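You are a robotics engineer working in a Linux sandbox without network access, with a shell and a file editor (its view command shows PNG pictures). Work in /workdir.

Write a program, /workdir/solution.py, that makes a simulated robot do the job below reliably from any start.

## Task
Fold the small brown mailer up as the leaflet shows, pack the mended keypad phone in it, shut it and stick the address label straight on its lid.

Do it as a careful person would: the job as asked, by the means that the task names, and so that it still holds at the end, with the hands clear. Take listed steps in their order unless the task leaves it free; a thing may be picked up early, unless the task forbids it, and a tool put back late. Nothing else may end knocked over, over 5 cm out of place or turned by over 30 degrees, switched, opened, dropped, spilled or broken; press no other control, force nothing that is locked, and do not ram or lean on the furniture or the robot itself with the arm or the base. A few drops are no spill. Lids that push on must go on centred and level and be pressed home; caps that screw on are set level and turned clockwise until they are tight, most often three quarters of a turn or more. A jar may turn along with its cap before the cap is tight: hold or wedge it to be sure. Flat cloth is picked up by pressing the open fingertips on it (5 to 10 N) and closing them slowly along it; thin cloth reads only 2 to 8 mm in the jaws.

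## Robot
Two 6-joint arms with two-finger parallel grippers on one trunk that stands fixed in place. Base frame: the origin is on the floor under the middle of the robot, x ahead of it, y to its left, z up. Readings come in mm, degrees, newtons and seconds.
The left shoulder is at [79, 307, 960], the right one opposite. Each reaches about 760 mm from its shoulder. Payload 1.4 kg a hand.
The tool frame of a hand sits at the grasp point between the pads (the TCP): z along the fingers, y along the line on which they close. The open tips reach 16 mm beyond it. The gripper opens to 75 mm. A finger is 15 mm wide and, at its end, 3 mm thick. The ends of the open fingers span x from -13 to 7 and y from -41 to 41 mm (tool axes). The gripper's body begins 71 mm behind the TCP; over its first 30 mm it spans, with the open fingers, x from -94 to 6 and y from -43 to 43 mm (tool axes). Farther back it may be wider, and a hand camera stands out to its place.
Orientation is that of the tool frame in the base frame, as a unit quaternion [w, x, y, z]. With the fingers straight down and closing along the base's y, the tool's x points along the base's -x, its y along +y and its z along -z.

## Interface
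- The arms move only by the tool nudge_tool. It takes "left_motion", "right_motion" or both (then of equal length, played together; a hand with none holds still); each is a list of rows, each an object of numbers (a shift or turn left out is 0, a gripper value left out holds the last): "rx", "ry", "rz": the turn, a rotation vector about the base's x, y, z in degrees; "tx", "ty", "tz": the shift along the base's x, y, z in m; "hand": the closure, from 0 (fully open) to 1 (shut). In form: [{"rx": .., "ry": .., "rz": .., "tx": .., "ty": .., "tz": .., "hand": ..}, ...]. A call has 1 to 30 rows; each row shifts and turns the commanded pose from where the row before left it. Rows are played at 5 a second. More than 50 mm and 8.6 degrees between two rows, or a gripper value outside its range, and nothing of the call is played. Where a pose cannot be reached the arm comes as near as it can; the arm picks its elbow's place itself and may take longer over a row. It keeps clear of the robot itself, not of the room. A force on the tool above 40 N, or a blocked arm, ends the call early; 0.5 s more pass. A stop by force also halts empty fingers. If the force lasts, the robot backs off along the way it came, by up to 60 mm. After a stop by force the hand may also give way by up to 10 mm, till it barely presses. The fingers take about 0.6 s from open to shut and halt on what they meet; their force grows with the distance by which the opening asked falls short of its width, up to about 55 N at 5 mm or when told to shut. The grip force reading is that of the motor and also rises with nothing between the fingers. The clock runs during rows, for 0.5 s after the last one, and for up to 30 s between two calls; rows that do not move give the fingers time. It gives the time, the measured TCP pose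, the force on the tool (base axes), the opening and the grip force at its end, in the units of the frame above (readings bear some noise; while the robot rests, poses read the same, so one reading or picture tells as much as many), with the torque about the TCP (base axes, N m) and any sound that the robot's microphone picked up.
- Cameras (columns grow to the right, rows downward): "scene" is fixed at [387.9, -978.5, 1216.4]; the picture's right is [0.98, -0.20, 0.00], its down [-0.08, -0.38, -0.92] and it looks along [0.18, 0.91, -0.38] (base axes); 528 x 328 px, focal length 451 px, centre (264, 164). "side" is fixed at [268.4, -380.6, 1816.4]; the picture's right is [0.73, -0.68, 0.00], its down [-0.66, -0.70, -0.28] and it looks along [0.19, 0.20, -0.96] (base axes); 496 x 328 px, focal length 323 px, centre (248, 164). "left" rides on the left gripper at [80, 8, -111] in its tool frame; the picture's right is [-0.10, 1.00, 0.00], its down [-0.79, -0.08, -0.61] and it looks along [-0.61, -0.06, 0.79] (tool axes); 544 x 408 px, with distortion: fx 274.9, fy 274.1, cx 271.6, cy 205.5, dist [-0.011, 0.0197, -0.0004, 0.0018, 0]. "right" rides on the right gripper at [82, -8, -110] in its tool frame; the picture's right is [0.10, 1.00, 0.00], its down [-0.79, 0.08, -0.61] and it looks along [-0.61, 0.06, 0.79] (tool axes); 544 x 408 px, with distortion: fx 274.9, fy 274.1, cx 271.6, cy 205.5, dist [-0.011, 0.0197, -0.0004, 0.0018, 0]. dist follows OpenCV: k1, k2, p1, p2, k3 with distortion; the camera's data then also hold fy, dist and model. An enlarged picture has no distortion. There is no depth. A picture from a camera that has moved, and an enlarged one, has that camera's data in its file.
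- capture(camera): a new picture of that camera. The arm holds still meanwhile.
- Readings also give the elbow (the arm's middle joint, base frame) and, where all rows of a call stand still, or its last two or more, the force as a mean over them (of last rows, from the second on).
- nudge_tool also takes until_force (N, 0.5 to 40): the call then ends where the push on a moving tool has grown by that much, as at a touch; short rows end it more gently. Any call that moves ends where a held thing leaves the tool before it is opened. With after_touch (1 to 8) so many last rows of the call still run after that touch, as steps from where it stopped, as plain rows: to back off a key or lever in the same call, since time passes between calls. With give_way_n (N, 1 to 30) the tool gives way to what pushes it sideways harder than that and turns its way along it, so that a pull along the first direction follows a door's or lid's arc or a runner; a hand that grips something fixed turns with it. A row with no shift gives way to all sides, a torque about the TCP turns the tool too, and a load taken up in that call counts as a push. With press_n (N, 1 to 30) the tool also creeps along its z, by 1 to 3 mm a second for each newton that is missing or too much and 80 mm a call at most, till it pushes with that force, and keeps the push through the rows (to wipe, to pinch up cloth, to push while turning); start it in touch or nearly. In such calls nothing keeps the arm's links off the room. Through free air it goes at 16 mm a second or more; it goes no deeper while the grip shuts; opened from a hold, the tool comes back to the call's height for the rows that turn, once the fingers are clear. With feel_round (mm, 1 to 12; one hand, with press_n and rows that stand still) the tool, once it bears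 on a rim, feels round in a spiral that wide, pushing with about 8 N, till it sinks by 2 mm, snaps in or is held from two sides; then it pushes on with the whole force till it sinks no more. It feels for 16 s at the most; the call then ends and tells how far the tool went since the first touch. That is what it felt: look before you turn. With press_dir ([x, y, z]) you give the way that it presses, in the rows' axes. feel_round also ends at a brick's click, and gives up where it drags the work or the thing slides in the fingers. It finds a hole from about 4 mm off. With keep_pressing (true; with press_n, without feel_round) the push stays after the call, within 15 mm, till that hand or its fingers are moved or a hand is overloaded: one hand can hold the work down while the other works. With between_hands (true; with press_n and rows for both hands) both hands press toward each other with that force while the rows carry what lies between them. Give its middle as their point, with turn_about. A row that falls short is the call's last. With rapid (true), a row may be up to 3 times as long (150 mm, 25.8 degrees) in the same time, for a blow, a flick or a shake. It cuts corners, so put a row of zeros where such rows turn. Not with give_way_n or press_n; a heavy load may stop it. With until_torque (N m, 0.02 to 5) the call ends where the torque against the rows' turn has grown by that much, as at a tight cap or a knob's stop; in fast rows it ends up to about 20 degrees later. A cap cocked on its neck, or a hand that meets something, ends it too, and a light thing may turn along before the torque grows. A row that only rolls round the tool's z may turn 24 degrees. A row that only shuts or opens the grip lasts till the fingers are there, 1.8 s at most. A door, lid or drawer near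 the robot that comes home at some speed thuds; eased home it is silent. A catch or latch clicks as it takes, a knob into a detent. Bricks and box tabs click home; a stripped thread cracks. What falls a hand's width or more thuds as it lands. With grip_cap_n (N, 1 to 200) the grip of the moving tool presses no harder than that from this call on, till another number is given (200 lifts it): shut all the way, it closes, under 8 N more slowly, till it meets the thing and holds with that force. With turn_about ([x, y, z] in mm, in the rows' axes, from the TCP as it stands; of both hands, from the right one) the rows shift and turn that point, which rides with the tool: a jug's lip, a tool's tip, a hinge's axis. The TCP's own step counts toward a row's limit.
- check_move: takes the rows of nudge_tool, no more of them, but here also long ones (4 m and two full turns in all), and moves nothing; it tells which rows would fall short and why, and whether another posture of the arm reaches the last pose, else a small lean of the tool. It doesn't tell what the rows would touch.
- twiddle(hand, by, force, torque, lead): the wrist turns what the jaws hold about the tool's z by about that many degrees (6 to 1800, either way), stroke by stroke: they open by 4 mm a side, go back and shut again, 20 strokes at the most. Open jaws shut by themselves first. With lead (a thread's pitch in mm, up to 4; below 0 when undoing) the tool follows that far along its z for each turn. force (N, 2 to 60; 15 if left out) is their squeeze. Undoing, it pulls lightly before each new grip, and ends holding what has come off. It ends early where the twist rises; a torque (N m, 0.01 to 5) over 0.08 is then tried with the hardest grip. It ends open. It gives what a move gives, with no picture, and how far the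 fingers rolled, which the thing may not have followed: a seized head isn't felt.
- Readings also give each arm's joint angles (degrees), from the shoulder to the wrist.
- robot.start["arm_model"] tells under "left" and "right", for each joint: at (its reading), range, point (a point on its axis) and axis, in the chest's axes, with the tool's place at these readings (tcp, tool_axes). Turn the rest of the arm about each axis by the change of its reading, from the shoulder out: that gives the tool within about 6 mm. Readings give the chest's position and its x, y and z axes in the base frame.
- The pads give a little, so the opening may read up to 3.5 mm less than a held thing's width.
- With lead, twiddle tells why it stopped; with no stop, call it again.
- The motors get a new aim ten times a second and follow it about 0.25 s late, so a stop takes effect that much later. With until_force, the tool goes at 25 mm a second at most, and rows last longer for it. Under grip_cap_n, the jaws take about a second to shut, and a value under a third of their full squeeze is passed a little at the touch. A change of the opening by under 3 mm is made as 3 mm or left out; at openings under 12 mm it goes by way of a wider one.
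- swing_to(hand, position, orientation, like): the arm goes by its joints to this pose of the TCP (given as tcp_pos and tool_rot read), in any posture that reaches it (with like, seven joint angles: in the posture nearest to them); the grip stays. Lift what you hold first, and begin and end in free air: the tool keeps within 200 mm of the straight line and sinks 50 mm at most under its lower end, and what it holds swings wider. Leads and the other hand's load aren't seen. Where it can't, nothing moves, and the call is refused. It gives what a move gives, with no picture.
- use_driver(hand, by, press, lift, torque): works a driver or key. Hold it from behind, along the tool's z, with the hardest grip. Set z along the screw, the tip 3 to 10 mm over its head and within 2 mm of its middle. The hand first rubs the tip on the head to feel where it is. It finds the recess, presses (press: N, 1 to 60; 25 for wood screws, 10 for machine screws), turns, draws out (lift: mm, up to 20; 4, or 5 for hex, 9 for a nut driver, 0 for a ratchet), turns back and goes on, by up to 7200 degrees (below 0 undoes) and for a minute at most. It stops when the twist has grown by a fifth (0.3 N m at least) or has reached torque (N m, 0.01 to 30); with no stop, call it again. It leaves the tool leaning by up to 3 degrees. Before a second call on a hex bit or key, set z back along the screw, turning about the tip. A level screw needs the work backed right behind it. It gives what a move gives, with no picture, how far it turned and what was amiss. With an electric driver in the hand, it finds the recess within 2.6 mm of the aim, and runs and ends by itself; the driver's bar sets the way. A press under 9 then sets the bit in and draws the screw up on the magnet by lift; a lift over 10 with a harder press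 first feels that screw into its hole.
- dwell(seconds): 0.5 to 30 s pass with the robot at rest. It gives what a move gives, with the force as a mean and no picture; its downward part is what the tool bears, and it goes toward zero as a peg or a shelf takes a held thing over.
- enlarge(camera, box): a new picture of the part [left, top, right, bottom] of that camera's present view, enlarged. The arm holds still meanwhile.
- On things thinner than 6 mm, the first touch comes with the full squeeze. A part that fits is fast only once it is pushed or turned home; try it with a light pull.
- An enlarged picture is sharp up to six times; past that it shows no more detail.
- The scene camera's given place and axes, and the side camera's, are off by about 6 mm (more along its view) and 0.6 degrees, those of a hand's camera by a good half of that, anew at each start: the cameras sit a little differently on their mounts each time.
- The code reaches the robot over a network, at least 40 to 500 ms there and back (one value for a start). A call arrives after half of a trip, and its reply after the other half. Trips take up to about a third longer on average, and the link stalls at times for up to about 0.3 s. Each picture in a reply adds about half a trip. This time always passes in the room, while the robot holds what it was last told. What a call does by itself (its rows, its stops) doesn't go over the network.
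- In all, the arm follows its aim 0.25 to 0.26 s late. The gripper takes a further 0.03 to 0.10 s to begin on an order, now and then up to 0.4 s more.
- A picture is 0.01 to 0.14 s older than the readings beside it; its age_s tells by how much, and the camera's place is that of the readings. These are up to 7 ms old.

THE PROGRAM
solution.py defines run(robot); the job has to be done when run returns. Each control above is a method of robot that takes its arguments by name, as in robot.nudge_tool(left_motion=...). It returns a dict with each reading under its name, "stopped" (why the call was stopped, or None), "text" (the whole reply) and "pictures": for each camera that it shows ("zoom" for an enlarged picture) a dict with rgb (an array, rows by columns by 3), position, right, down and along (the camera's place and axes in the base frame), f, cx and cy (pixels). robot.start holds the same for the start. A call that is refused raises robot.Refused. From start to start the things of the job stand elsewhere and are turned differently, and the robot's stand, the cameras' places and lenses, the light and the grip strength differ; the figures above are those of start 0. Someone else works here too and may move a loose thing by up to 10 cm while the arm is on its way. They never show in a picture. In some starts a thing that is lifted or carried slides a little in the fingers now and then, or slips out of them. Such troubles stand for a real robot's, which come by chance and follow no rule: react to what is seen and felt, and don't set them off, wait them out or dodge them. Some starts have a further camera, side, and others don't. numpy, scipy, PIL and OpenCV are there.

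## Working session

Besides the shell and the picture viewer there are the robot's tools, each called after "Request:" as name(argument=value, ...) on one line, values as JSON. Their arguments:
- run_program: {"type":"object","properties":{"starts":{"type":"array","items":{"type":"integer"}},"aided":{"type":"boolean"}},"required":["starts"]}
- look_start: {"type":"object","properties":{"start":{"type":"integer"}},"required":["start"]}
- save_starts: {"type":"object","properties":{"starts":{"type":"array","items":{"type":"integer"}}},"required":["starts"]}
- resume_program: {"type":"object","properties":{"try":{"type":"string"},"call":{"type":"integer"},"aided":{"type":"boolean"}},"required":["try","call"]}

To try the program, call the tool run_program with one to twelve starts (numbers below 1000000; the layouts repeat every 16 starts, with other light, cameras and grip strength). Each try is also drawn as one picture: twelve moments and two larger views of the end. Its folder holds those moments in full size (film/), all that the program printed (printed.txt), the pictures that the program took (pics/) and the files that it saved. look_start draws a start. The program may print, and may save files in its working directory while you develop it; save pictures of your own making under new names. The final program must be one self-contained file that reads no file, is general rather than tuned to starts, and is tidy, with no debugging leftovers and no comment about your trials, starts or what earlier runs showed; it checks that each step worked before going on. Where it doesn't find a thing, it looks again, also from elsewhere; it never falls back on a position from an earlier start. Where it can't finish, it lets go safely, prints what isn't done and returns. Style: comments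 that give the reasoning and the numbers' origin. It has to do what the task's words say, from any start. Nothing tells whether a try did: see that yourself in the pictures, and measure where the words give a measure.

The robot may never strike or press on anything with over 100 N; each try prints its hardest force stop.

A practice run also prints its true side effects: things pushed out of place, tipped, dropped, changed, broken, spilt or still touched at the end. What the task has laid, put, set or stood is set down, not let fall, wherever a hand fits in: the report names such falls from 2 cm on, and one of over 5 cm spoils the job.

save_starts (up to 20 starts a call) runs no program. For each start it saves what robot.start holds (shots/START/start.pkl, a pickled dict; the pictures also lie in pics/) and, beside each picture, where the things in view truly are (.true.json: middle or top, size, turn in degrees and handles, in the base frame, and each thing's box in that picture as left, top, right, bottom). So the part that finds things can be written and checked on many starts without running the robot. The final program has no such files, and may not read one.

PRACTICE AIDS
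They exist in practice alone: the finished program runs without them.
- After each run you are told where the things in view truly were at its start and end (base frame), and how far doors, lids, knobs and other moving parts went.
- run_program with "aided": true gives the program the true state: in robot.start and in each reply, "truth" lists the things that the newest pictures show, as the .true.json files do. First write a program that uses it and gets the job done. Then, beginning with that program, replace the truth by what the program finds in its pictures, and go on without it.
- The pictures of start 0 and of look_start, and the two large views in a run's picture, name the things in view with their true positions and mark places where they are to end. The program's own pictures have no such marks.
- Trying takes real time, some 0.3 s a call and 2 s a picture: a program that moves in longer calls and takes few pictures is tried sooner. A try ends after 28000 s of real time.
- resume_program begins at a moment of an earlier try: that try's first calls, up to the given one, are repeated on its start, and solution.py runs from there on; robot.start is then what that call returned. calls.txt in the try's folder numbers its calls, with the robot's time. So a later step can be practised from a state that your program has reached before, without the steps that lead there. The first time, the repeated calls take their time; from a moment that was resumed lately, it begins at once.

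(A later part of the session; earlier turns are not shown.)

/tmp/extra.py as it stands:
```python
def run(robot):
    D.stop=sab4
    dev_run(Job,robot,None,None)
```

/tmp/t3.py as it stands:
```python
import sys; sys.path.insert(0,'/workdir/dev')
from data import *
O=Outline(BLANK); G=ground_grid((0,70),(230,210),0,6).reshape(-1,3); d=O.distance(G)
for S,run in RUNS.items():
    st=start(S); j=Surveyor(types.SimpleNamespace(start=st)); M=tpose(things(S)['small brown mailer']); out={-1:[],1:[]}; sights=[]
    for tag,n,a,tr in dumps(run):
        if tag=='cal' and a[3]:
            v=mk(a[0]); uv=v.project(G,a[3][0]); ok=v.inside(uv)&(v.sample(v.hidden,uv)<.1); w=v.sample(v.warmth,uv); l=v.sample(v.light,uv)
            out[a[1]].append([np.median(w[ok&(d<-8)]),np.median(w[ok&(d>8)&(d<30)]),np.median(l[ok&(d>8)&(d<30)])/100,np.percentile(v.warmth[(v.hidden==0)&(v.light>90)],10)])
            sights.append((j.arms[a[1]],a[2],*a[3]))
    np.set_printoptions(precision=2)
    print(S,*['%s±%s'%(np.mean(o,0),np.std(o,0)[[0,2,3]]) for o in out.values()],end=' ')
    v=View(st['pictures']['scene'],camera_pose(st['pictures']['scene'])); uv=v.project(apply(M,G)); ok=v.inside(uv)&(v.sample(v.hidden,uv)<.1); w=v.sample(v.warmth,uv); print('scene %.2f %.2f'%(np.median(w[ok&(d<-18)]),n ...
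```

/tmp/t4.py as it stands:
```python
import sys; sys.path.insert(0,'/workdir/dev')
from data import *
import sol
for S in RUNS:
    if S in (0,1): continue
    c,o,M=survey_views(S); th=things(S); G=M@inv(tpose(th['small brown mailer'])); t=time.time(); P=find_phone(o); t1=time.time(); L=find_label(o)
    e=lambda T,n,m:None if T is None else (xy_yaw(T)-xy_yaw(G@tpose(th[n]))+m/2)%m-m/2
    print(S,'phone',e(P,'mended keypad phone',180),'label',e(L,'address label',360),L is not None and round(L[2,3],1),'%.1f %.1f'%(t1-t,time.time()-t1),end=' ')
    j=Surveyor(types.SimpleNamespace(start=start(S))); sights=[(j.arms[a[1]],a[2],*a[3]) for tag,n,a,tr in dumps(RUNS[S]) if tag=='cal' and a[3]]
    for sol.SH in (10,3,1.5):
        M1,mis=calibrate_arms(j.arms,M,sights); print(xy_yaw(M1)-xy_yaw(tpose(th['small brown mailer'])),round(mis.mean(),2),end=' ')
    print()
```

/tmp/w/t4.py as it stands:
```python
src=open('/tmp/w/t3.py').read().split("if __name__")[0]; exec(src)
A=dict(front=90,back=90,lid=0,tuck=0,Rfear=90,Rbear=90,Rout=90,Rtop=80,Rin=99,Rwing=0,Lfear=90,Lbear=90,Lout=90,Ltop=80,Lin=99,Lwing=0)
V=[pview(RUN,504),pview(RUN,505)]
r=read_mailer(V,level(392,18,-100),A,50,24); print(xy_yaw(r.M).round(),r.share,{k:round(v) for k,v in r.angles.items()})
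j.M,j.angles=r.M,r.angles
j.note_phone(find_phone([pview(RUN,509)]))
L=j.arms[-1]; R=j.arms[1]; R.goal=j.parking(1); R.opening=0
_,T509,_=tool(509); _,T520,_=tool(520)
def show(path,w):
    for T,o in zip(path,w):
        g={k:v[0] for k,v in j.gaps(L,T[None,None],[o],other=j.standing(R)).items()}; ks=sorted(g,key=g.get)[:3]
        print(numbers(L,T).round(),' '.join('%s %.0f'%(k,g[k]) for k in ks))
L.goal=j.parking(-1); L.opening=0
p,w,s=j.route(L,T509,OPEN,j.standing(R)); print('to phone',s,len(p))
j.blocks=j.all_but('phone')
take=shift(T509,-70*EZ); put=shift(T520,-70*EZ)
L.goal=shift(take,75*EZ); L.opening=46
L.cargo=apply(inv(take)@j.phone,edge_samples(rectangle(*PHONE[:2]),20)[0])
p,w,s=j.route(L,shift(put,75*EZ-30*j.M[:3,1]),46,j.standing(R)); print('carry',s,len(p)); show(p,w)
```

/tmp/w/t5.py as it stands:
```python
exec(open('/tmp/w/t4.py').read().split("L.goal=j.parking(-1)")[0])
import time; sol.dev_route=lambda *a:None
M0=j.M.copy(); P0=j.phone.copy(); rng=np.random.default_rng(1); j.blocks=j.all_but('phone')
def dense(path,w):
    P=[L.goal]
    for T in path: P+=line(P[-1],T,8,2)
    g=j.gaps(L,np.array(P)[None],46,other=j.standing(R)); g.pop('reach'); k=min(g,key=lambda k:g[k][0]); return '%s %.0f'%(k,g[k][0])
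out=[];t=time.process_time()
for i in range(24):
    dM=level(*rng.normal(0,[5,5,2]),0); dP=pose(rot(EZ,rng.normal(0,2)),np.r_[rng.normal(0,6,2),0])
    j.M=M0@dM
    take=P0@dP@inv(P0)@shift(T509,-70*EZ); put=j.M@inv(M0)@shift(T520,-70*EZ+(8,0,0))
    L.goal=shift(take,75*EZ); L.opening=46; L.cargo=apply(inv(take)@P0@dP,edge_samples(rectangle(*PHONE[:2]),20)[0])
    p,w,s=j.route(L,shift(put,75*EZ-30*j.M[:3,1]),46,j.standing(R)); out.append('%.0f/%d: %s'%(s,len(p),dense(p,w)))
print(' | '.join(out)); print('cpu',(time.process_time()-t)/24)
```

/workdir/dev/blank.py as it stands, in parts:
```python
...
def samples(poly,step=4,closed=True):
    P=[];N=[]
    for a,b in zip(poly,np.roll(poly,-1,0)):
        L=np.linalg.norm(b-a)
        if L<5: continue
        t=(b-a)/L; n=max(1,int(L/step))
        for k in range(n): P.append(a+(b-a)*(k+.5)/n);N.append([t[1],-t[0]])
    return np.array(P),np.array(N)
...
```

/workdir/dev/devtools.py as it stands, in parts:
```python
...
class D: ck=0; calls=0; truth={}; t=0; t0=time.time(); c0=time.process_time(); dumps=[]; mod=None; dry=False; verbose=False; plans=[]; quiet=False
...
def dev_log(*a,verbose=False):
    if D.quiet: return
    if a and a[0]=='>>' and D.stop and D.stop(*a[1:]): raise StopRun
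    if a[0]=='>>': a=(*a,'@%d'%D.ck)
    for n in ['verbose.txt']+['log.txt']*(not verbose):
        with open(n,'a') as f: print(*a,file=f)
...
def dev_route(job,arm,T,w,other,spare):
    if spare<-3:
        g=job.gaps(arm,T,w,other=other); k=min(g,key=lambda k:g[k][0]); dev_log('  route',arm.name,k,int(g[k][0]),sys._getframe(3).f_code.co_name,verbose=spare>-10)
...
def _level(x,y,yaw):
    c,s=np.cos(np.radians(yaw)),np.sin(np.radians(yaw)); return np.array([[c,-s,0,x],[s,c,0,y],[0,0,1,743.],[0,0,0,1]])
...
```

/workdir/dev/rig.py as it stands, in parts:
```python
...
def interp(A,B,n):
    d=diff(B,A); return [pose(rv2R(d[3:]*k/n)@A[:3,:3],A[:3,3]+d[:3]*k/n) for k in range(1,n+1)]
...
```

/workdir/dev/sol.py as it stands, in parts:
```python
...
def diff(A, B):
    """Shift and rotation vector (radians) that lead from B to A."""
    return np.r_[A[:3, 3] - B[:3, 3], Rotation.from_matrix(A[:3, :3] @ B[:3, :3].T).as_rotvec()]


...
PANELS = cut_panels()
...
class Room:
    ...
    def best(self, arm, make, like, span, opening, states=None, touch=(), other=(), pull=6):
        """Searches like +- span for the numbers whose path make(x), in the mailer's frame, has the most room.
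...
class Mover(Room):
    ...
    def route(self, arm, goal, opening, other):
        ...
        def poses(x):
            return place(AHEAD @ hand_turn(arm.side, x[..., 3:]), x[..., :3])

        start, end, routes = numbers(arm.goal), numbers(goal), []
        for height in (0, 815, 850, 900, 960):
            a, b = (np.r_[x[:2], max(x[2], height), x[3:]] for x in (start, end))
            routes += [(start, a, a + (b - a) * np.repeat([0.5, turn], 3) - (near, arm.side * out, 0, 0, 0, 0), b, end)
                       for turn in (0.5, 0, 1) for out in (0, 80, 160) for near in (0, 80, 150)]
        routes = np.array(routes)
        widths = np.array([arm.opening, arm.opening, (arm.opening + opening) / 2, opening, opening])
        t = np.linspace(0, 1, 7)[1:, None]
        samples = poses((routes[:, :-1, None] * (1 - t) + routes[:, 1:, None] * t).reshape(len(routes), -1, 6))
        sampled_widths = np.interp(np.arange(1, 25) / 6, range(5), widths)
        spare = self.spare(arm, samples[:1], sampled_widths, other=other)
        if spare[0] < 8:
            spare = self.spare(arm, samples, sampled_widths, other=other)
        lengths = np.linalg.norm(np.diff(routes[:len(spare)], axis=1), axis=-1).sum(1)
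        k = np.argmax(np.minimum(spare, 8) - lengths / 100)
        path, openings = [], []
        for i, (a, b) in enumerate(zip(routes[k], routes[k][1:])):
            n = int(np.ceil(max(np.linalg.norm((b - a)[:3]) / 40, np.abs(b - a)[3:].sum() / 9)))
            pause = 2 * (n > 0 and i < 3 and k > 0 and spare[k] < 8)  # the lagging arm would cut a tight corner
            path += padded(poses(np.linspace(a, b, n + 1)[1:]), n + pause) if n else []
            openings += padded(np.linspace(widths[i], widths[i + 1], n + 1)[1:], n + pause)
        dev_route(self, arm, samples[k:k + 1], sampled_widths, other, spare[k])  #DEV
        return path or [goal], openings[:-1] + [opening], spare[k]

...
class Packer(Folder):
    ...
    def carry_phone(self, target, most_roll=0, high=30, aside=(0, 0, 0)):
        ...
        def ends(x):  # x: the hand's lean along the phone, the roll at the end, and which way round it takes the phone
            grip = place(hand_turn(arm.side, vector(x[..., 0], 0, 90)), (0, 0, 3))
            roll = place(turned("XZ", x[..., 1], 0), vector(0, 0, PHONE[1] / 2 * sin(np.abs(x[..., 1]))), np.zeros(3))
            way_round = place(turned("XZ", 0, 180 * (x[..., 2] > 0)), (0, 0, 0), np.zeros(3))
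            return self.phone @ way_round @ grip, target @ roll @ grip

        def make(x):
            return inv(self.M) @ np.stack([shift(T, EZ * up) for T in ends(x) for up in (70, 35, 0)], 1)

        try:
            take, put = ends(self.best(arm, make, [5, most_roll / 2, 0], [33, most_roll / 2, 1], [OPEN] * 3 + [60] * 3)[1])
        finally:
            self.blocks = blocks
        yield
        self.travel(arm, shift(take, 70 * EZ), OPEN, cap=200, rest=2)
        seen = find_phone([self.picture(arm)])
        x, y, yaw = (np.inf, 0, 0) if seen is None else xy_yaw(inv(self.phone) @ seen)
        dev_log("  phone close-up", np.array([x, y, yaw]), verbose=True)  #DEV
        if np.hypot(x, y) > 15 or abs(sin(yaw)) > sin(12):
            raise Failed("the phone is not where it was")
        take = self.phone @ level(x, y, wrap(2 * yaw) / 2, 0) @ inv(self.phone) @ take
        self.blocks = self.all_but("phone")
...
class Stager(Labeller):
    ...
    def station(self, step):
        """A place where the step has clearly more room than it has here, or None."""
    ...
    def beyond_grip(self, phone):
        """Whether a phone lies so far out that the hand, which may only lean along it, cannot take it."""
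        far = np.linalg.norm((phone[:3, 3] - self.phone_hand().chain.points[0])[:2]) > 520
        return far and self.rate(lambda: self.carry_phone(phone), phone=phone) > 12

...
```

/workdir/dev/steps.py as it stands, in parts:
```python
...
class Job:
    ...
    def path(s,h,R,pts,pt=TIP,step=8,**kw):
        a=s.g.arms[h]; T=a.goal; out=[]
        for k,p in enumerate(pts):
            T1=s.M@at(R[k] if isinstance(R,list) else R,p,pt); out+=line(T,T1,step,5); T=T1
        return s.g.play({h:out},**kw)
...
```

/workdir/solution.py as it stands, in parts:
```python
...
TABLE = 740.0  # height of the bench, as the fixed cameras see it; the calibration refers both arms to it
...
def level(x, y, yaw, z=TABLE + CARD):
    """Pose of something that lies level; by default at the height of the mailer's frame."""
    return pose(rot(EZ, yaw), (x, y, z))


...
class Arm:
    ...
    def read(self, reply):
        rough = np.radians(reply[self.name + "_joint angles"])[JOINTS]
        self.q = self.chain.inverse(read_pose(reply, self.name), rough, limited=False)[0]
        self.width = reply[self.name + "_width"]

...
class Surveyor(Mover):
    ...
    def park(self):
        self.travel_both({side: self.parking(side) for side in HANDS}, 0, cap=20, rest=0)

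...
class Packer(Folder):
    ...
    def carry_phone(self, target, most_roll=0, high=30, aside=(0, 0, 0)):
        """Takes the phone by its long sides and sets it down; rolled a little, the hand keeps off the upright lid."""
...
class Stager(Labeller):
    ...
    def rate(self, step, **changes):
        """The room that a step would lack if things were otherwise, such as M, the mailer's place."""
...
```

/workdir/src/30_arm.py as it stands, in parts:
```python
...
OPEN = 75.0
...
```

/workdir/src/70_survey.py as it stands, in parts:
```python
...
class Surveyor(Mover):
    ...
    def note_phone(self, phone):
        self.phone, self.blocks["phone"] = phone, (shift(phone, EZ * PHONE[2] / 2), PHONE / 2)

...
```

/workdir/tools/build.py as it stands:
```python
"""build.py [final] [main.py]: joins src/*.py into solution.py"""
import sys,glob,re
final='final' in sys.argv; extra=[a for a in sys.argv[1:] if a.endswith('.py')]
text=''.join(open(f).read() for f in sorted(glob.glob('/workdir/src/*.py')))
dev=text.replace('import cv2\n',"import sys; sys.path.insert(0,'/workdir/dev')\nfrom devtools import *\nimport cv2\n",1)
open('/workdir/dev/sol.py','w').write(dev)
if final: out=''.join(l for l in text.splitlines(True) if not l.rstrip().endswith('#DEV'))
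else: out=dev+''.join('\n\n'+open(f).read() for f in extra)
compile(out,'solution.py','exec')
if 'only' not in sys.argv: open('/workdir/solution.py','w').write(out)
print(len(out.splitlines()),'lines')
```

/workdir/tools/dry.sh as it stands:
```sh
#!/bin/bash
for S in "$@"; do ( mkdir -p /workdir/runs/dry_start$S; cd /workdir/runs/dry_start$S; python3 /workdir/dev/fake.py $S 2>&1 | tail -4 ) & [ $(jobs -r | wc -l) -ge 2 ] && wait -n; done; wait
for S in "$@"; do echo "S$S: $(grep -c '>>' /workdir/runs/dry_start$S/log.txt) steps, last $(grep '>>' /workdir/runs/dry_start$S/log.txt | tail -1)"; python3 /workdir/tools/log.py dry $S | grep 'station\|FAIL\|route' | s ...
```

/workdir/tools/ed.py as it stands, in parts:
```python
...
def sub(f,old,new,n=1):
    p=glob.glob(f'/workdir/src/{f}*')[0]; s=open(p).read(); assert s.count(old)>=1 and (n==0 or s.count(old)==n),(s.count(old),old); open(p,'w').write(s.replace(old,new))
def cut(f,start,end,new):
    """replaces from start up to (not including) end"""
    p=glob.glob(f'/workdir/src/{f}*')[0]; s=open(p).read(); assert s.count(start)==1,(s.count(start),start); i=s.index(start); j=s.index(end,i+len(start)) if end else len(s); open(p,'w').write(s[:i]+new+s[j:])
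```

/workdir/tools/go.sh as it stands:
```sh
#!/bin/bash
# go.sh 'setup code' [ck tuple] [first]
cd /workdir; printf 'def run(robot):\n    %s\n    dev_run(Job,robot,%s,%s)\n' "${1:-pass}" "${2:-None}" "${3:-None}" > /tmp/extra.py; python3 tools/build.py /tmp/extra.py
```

```bash
cd /workdir && grep -n "    def rate" -A22 solution.py | cut -c1-160; cat > /tmp/w/t7.py <<'E'
exec(open('/tmp/w/t4.py').read().split("V=[pview")[0])
sol.dev_route=lambda *a:None; D.quiet=True
j.angles=A; j.M=level(412,40,-88); j.blocks={k:v for k,v in j.blocks.items() if k in('trunk','phone','leaflet')}
for y in (-160,-100,-40,100,200,300):
    row=[]
    for x in (200,220,250):
        for yaw in (-87,-45,0,45):
            r=[]
            for side in (-1,1):
                j.phone_hand=lambda: j.arms[side]
                r.append(j.rate(j.pack,phone=level(x,y,yaw,TABLE)))
            row.append('%3.0f/%3.0f'%tuple(r))
        row.append('|')
    print('%4d'%y,' '.join(row))
E
python3 /tmp/w/t7.py | tail -6; grep -n "phone_hand\|beyond_grip" src/*.py | cut -c1-150; grep -h "near" runs/08[4-5]_start*/log.txt | grep -o "near [0-9]*" | sort | uniq -c | head -20
```

```text
2353:    def rate(self, step, **changes):
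2354-        """The room that a step would lack if things were otherwise, such as M, the mailer's place."""
2355-        now = {name: getattr(self, name) for name in changes}
2356-        vars(self).update(changes, cramp=0)
2357-        try:
2358-            next(step())
2359-            return self.cramp
2360-        except Failed:
2361-            return np.inf
2362-        finally:
2363-            vars(self).update(now)
2364-
2365-    def station(self, step):
2366-        """A place where the step has clearly more room than it has here, or None."""
2367-        def awkward(p, ignore=()):  # near HOME the steps have margins that the model of the hands does not show
2368-            x, y, yaw = p - HOME
2369-            astray = np.linalg.norm([x, y / 2.5, wrap(yaw - y / 10) * 2.5])  # off the middle, it turns to face the robot
2370-            if astray > 130:
2371-                return np.inf
2372-            cramp = self.rate(step, M=level(*p), blocks=self.all_but(*ignore))
2373-            return cramp + max(0, astray - 18) / 3 + max(0, 8 - self.leeway(p, ignore))
2374-
2375-        here = xy_yaw(self.M)
-160 inf/inf inf/inf   1/  4   6/inf | inf/inf inf/  4   3/  4   1/  4 |   3/  1 inf/  1   4/  2   0/  1 |
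-100 inf/inf   6/inf   1/  4   6/inf |  11/inf   1/  4   1/  4   1/  4 |   0/  1   0/  1   1/  2   0/  1 |
 -40 inf/inf   6/inf   1/  4   6/inf |  11/inf   0/  4   1/  4   1/  4 |   1/  1   1/  1   0/  2   0/  1 |
 100 inf/inf   6/inf   1/  4   6/inf |  11/inf   0/  4   1/  3   1/  4 |   1/  1   1/  1   0/  2   0/  1 |
 200 inf/inf   6/inf   1/inf   6/inf |  11/ 14   0/  4   1/inf   0/inf |   0/  3   1/  1   0/inf   0/inf |
 300 inf/inf   6/inf   7/inf   6/inf |  11/inf   0/inf   2/inf   0/inf |   0/  6   1/inf   0/inf   1/inf |
src/85_finishing.py:10:    def phone_hand(self):
src/85_finishing.py:15:        arm, blocks, self.blocks = self.phone_hand(), self.blocks, self.all_but("phone")
src/88_stations.py:189:    def beyond_grip(self, phone):
src/88_stations.py:191:        far = np.linalg.norm((phone[:3, 3] - self.phone_hand().chain.points[0])[:2]) > 520
src/88_stations.py:196:        arm, rim = self.phone_hand(), edge_samples(rectangle(*PHONE[:2]), 16)[0]
src/88_stations.py:201:            if np.min(gaps) > 4 and points[:, 1].max() < self.left and not self.beyond_grip(shift(self.phone, way)):
src/90_job.py:17:        if not self.packed and self.beyond_grip(self.phone):
```

```bash
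cd /workdir && sed -n '2375,2390p' solution.py | cut -c1-160; cat tools/ed.py; grep -n "def route" -A36 src/*.py | grep -n "DEV" | cut -c1-200; grep -n "def parking" -A8 solution.py | cut -c1-150; sed -n 42,47p dev/devtools.py | cut -c1-250; cp -r src /tmp/src_v5
```

```text
        here = xy_yaw(self.M)
        cramp = awkward(here)
        if cramp <= 4:
            return None
        places = HOME + np.stack(np.meshgrid(range(-140, 81, 20), range(-120, 181, 30), range(-24, 25, 12)), -1).reshape(-1, 3)
        cost = np.linalg.norm((places - HOME) * (1, 0.4, 2.5), axis=1)
        places[:, 2] += (places[:, 1] - HOME[1]) // 10
        cost += 8 * np.maximum(0, 25 - self.leeway(places, ["phone"]))
        best, tried = (cramp - 4, None), []
        for p in places[np.argsort(cost)]:
            if best[0] <= 2 or len(tried) >= (14 if best[0] < 25 else 60):
                break
            if all(np.linalg.norm((p - q) * (1, 0.7, 2)) > 38 for q in tried):
                tried.append(p)
                best = min(best, (awkward(p, ["phone"]), p), key=lambda pair: pair[0])
        return best[1]
"""edit helper: sub(file, old, new)"""
import glob
def sub(f,old,new,n=1):
    p=glob.glob(f'/workdir/src/{f}*')[0]; s=open(p).read(); assert s.count(old)>=1 and (n==0 or s.count(old)==n),(s.count(old),old); open(p,'w').write(s.replace(old,new))
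def cut(f,start,end,new):
    """replaces from start up to (not including) end"""
    p=glob.glob(f'/workdir/src/{f}*')[0]; s=open(p).read(); assert s.count(start)==1,(s.count(start),start); i=s.index(start); j=s.index(end,i+len(start)) if end else len(s); open(p,'w').write(s[:i]+new+s[j:])
31:src/45_moves.py-69-        dev_route(self, arm, samples[k:k + 1], sampled_widths, other, spare[k])  #DEV
1315:    def parking(self, side):
1316-        return place(AHEAD @ hand_turn(side, (10, 5, 20)), (320, self.M[1, 3] / 2 - 320 * side, 940))
1317-
1318-    def park(self):
1319-        self.travel_both({side: self.parking(side) for side in HANDS}, 0, cap=20, rest=0)
1320-
1321-    def calibrate(self, seed):
1322-        """Calibrates both arms on the flat blank. Tells whether the pictures agree; they do not if it has been moved."""
1323-        shots = []
def dev_plan(job,arm,x,gaps):
    w=sorted(gaps.items(),key=lambda kv:kv[1])[:3]; who=sys._getframe(2).f_code.co_name; D.plans.append((who,w[0][1],w[0][0],gaps['reach']))
    dev_log('  plan',who,arm.name,np.rint(x).astype(int),' '.join('%s %d'%(k,min(v,99)) for k,v in w),verbose=w[0][1]>-8)
def dev_route(job,arm,T,w,other,spare):
    if spare<-3:
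        g=job.gaps(arm,T,w,other=other); k=min(g,key=lambda k:g[k][0]); dev_log('  route',arm.name,k,int(g[k][0]),sys._getframe(3).f_code.co_name,verbose=spare>-10)
```

```bash
cd /workdir && python3 - <<'E'
import sys; sys.path.insert(0,'tools')
from ed import *
cut('45','        t = np.linspace(0, 1, 7)[1:, None]\n','        path, openings = [], []\n','''        # The long middle legs are sampled closely: in a half turn of the wrist, a thin flap could lie between two samples.
        at = np.interp(np.arange(1, 41), [0, 6, 20, 34, 40], range(5))
        mix = np.maximum(1 - np.abs(at[:, None] - np.arange(5)), 0)

        def judge(routes):
            """Spare room and merit. At speed the hand strays from its path, so card within 20 mm counts against it."""
            x = mix @ routes
            gaps = self.gaps(arm, poses(x).reshape(-1, 1, 4, 4), np.tile(mix @ widths, len(x))[:, None], other=other)
            spare = np.min(list(gaps.values()), 0).reshape(len(x), -1).min(1)
            steps = np.linalg.norm(np.diff(x, axis=1, prepend=routes[:, :1]), axis=-1)
            close = np.max([0 * steps.ravel()] + [20 - gaps[name] for name in PANELS if name in gaps], 0)
            brushing = (close.reshape(steps.shape) * steps).sum(1) / 400
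            return spare, np.minimum(spare, 8) - brushing, steps.sum(1)

        spare, merit, lengths = judge(routes[:1])
        if merit[0] < 7.5:
            spare, merit, lengths = judge(routes)
        k = np.argmax(merit - lengths / 100)
        dev_route(self, arm, poses(mix @ routes[k:k + 1]), mix @ widths, other, spare[k])  #DEV
''')
sub('45','"""Spare room and merit. At speed','"""Spare room, merit and length. At speed')
sub('45','so card within 20 mm counts against it."""','so card within 20 mm costs merit."""')
sub('85','''        try:
            take, put = ends(self.best(arm, make, [5, most_roll / 2, 0], [33, most_roll / 2, 1], [OPEN] * 3 + [60] * 3)[1])
        finally:
''','''        search = make, [5, most_roll / 2, 0], [33, most_roll / 2, 1], [OPEN] * 3 + [60] * 3
        try:
            take, put = ends(self.best(arm, *search)[1])
        except Failed:  # close to the trunk, only one of the hands may fit
            arm = self.arms[-arm.side]
            take, put = ends(self.best(arm, *search)[1])
        finally:
''')
E
python3 tools/build.py only; python3 /tmp/w/t5.py | tail -2; python3 /tmp/w/t4.py | tail -42 | awk 'NR<6 || NR%3==0'; cat > /tmp/w/t8.py <<'E'
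exec(open('/tmp/w/t4.py').read().split("V=[pview")[0])
sol.dev_route=lambda *a:None; D.quiet=True
j.angles=A; j.M=level(411,66,-82); j.blocks={k:v for k,v in j.blocks.items() if k in('trunk','phone','leaflet')}
j.note_phone(level(219,-98,-88,TABLE)); print(j.rate(j.pack), j.station(j.pack), j.beyond_grip(j.phone))
E
python3 /tmp/w/t8.py | tail -1
```

```text
2704 lines
ck 286 [380.  35. -94.] [363. 354.  -1.] 278.0 396.0 {'front': 34, 'back': -2, 'lid': 7, 'tuck': 2, 'Rfear': -3, 'Rbear': -2, 'Rout': 10, 'Rtop': 75, 'Rin': 22, 'Rwing': -1, 'Lfear': -3, 'Lbear': -1, 'Lout': -4, 'Ltop': 3, 'Lin': 24, 'Lwing': -8}
[398.  15. -99.] 0.8992974238875878 {'front': 88, 'back': 89, 'lid': -1, 'tuck': 0, 'Rfear': 88, 'Rbear': 88, 'Rout': 90, 'Rtop': 80, 'Rin': 99, 'Rwing': -2, 'Lfear': 88, 'Lbear': 88, 'Lout': 90, 'Ltop': 80, 'Lin': 99, 'Lwing': -1}
ck 286 [380.  35. -94.] [363. 354.  -1.] 278.0 396.0 {'front': 34, 'back': -2, 'lid': 7, 'tuck': 2, 'Rfear': -3, 'Rbear': -2, 'Rout': 10, 'Rtop': 75, 'Rin': 22, 'Rwing': -1, 'Lfear': -3, 'Lbear': -1, 'Lout': -4, 'Ltop': 3, 'Lin': 24, 'Lwing': -8}
[398.  15. -99.] 0.8992974238875878 {'front': 88, 'back': 89, 'lid': -1, 'tuck': 0, 'Rfear': 88, 'Rbear': 88, 'Rout': 90, 'Rtop': 80, 'Rin': 99, 'Rwing': -2, 'Lfear': 88, 'Lbear': 88, 'Lout': 90, 'Ltop': 80, 'Lin': 99, 'Lwing': -1}
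14.581456423654295 None FalseTraceback (most recent call last):
  File "/tmp/w/t5.py", line 14, in <module>
    p,w,s=j.route(L,shift(put,75*EZ-30*j.M[:3,1]),46,j.standing(R)); out.append('%.0f/%d: %s'%(s,len(p),dense(p,w)))
          ~~~~~~~^^^^^^^^^^^^^^^^^^^^^^^^^^^^^^^^^^^^^^^^^^^^^^^^^^
  File "/workdir/dev/sol.py", line 785, in route
    dev_route(self, arm, samples[k:k + 1], sampled_widths, other, spare[k])  #DEV
                         ^^^^^^^
NameError: name 'samples' is not defined
Traceback (most recent call last):
  File "/tmp/w/t4.py", line 14, in <module>
    p,w,s=j.route(L,T509,OPEN,j.standing(R)); print('to phone',s,len(p))
          ~~~~~~~^^^^^^^^^^^^^^^^^^^^^^^^^^^
  File "/workdir/dev/sol.py", line 785, in route
    dev_route(self, arm, samples[k:k + 1], sampled_widths, other, spare[k])  #DEV
                         ^^^^^^^
NameError: name 'samples' is not defined
```

```bash
cd /workdir && sed -i '/dev_route(self, arm, samples\[k:k + 1\]/d' src/45_moves.py && python3 tools/build.py only; python3 /tmp/w/t5.py | tail -2; python3 /tmp/w/t4.py | tail -n +3 | awk 'NR<3 || NR%3==0'
```

```text
2703 lines
-5/32: Lin 15 | -2/32: Lin 15 | 2/32: Lin 15 | -6/32: Lin 15 | -2/32: Lin 15 | -0/32: Lin 15 | 5/32: Lin 15 | 2/32: Lin 15 | 0/32: Lin 15 | 3/32: Lin 15 | 0/36: front 16 | 0/35: front 16 | 5/32: Lin 15 | 7/32: Lin 15 | -2/32: Lin 15 | 7/32: Lin 15 | -2/36: front 16 | 7/32: Lin 15 | -3/32: Lin 15 | -1/32: Lin 15 | 2/32: Lin 15 | -3/36: front 16 | 3/32: Lin 15 | 3/32: Lin 15
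cpu 0.9736006259583334
to phone 0.8685585118882102 18
carry 0.13804597094875248 36
[ 582.  331.  810.    5.    2. -109.] reach 4 tuck 43 trunk 46
[553. 313. 811.   3.   3. -84.] reach 17 tuck 39 trunk 46
[523. 296. 812.   2.   3. -60.] reach 29 tuck 37 lid 46
[494. 278. 812.   0.   4. -36.] tuck 35 reach 40 back 45
[464. 261. 813.  -1.   5. -11.] tuck 34 lid 45 Rwing 45
[435. 243. 814.  -3.   5.  13.] tuck 38 trunk 46 front 47
[405. 226. 815.  -4.   6.  38.] Lwing 34 trunk 46 lid 46
[376. 208. 816.  -6.   6.  62.] Lout 25 Lin 25 Lfear 27
[346. 190. 817.  -7.   7.  86.] front 19 Lfear 20 Lout 24
[326. 179. 817.  -8.   7. 103.] front 25 cargo 29 Lfear 34
[340. 116. 820.  -8.   7. 103.] front 20 cargo 24 Ltop 38
[361.  21. 825.  -8.   7. 103.] front 17 Rout 17 Rfear 17
```

```bash
cd /workdir && time N=4 tools/dry.sh 2 9 15 13 2>&1 | cut -c1-170 | tail -24; sed -n '95,160p' dev/devtools.py | cut -c1-220
```

```text
Done.
Done.
Done.
Done.
S2: 34 steps, last >> stick_label @0
pinch Lin: station [384 17 117] inf -> ((17.1), ([370, 130, -64])) 14; move phone [592 295 120]; phone lies [0 0 0]; (384 17 117.) 
pinch Lin: station [384 17 117] inf -> ((17.1), ([370, 130, -64])) 14; no place for the phone -11 0; way -16;  (361 108 -163.) 
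pinch Lin: station [360.7 107.8 -163.4] inf -> ((17.1), ([370, 130, -64])) 14; move phone [607 295 120]; phone lies [0 0 0]; (361 108 -163.) 
pinch Lin: station [360.7 107.8 -163.4] inf -> ((17.1), ([370, 130, -64])) 14; no place for the phone -13 0; way 13; (357 128 -86.) 
S9: 37 steps, last >> stick_label @0
pinch Lin: station [444 127 -108] 67.0 -> ((9.6), ([410, 100, -67])) 14; move phone [350 400 0]; phone lies [0 0 0]; (444 127 -108.) 
pinch Lin: station [444 127 -108] 67.0 -> ((9.6), ([410, 100, -67])) 14; way 23; (410 100 -67.) 
pinch front:  station [410 100 -67] inf -> ((9.6), ([410, 100, -91])) 14; way 22; (410 100 -91.) 
fold_ear 1 back:   station [410 100 -91] inf -> ((7.7), ([430, 100, -79])) 14; way 25; (430 100 -79.) 
S15: 31 steps, last >> stick_label @0
pinch Lin: station [423 124 -49] 28.0 -> ((2.0), ([410, 70, -82])) 1; move phone [358 355 0]; phone lies [0 0 0]; (423 124 -49.) 
pinch Lin: station [423 124 -49] 22.0 -> ((2.0), ([410, 70, -82])) 1; way 32; (410 70 -82.) 
fold_ear 1 back:   station [410 70 -82] 11.0 -> ((6.0), ([410, 100, -79])) 14; move phone [598 340 120]; phone lies [0 0 0]; (410 70 -82.) 
fold_ear 1 back:   station [410 70 -82] 11.0 -> ((6.0), ([410, 100, -79])) 14; no place for the phone -1 0; way 57; (410 100 -79.) 
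S13: 30 steps, last >> stick_label @0
pinch Lin: station [326 -14 -102] 24.0 -> ((0.6), ([390, 10, -88])) 1; move phone [456 310 0]; phone lies [0 0 0]; (326 -14 -102.) 
pinch Lin: station [326 -14 -102] 24.0 -> ((0.6), ([390, 10, -88])) 1; way 25; (390 10 -88.) 
fold_ear 1 back:   station [390 10 -88] inf -> ((6.0), ([410, 100, -79])) 14; move phone [261 340 90]; phone lies [0 0 0]; (390 10 -88.) 
fold_ear 1 back:   station [390 10 -88] inf -> ((6.0), ([410, 100, -79])) 14; way 31; (410 100 -79.) 
def dev_run(Job,robot,ck=None,first=None):
    try:
        if ck: job=dev_restore(Job,robot,glob.glob('/workdir/runs/%s_start*/ck_%d.pkl'%ck[:2] if len(ck)<3 else '/workdir/runs/%s_start%d/ck_%d.pkl'%(ck[0],ck[2],ck[1]))[0])
        else: D.job=job=Job(robot); job.survey()
        D.job=job
        if first: first(job)
        job.finish()
    except StopRun: pass
    except Exception: dev_log(traceback.format_exc()[-900:])
    dev_log('END',clock()); D.job.report()
def again(n,*a,most=2):
    "true when a step other than a pinch has been tried `most` times, or the mailer was slid 4 times for it"
    return (n!='pinch' and D.job.tries[n,a]>=most+(n=='raise_back')) or D.job.slides[n,a]>=4
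def dev_label(job,tag):
    if not D.peek or D.dry: return
    fixed_cams(job); M=job.M; a=job.arms[1]; job.M=a.pose()@np.array([[1,0,0,0],[0,1,0,0],[0,0,1,45],[0,0,0,1.]]); box=zoom_box(job,'scene',70,0); job.M=M
    job.rig.call('enlarge',camera='scene',box=box); t=D.truth.get('address label',{}); m,A=true_state(1)
    dev_log('   ~',tag,'#%d'%D.calls,m,'label',{k:v for k,v in t.items() if k in('centre','yaw','tilt')},t.get('call')==D.calls,a.width,verbose=False)
def sabotage(n,*a):
    "spoils the first roll of each side in layouts whose mailer starts turned past 90 degrees"
    if not hasattr(D,'mode'):
        M=D.job.M; y=np.degrees(np.arctan2(M[1,0],M[0,0])); D.mode='spoil' if y>getattr(D,'over',90) else 'none'
    D.spoil=n=='roll_side' and D.job.tries[n,a]==0 and D.mode=='spoil'; D.peek=n in('roll_side','stick_label')
    return n!='pinch' and D.job.tries[n,a]>=3+(n!='roll_side') or D.job.slides[n,a]>=6
def sab2(n,*a):
    "in half of the starts the first laying goes without the helper's press; in two layouts the phone is drawn nearer once"
    job=D.job
    if not hasattr(D,'mode'):
        D.mode='spoil' if int(abs(job.phone[0,3])*1000)%2 else 'none'; dev_log('  mode',D.mode)
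        y=np.degrees(np.arctan2(job.M[1,0],job.M[0,0]))
        D.draw=-60<y<-40
    if D.draw and n=='raise_front':
            D.draw=False; p=job.phone[:3,3].copy(); type(job).beyond_grip=lambda self,T: np.linalg.norm(T[:3,3]-p)<25 and not self.tries['draw_phone',()]>1
    D.spoil=n=='stick_label' and job.tries[n,a]==0 and D.mode=='spoil'; D.peek=n=='stick_label'
    return n!='pinch' and job.tries[n,a]>=4 or job.slides[n,a]>=6
def sab3(n,*a):
    "bends a wing forward once, before the last ear"
    job=D.job; D.peek=n=='flatten_wing'
    if n=='fold_ear' and a==(-1,'front') and not hasattr(D,'bent'):
        D.bent=True; first=1 if job.M[1,3]>70 or int(abs(job.phone[0,3])*1000)%2 else -1
        for side in (first,-first):
            step=job.fold_wing(side,92,53)
            try: next(step)
            except Exception as e: dev_log('  no sabotage',side,e); continue
            dev_log('  sabotage',side); list(step); job.park(); break
    return n!='pinch' and job.tries[n,a]>=4 or job.slides[n,a]>=6
def sab4(n,*a):
    "bends each wing forward once, before its side is lifted"
    job=D.job; D.peek=n=='flatten_wing'
    if not hasattr(D,'bent'):
        D.bent=True; plain=type(job).to_do
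        def to_do(self):
            for item in plain(self):
                if item[0]=='lift_side': yield 'fold_wing',(item[1][0],92,53),1
                yield item
        type(job).to_do=to_do
    return n=='pack' or n!='pinch' and job.tries[n,a]>=4 or job.slides[n,a]>=6
real	4m20.915s
user	8m23.263s
sys	0m2.493s
```

```bash
cd /workdir && cat >> dev/devtools.py <<'E'
def sab5(n,*a):
    "in layout 2, lays the phone beside the trunk before it is packed"
    job=D.job; D.peek=False
    if not hasattr(D,'mode'):
        D.mode='strand' if np.degrees(np.arctan2(job.M[1,0],job.M[0,0]))>112 else 'none'; dev_log('  mode',D.mode,job.near)
    if D.mode=='strand' and n=='pack':
        D.mode='done'; list(job.carry_phone(_level(219,-98,-88)@np.array([[1,0,0,0],[0,1,0,0],[0,0,1,740-_level(0,0,0)[2,3]],[0,0,0,1.]]))); job.park(); dev_log('  stranded',job.phone[:3,3].round())
    return False
E
grep -n "D.stop" -B3 -A3 src/90_job.py | cut -c1-190; sed -n 68,69p dev/devtools.py; tools/go.sh 'D.stop=sab5' && grep -c sab5 solution.py
```

```text
def _level(x,y,yaw):
    c,s=np.cos(np.radians(yaw)),np.sin(np.radians(yaw)); return np.array([[c,-s,0,x],[s,c,0,y],[0,0,1,743.],[0,0,0,1]])
2708 lines
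1
```

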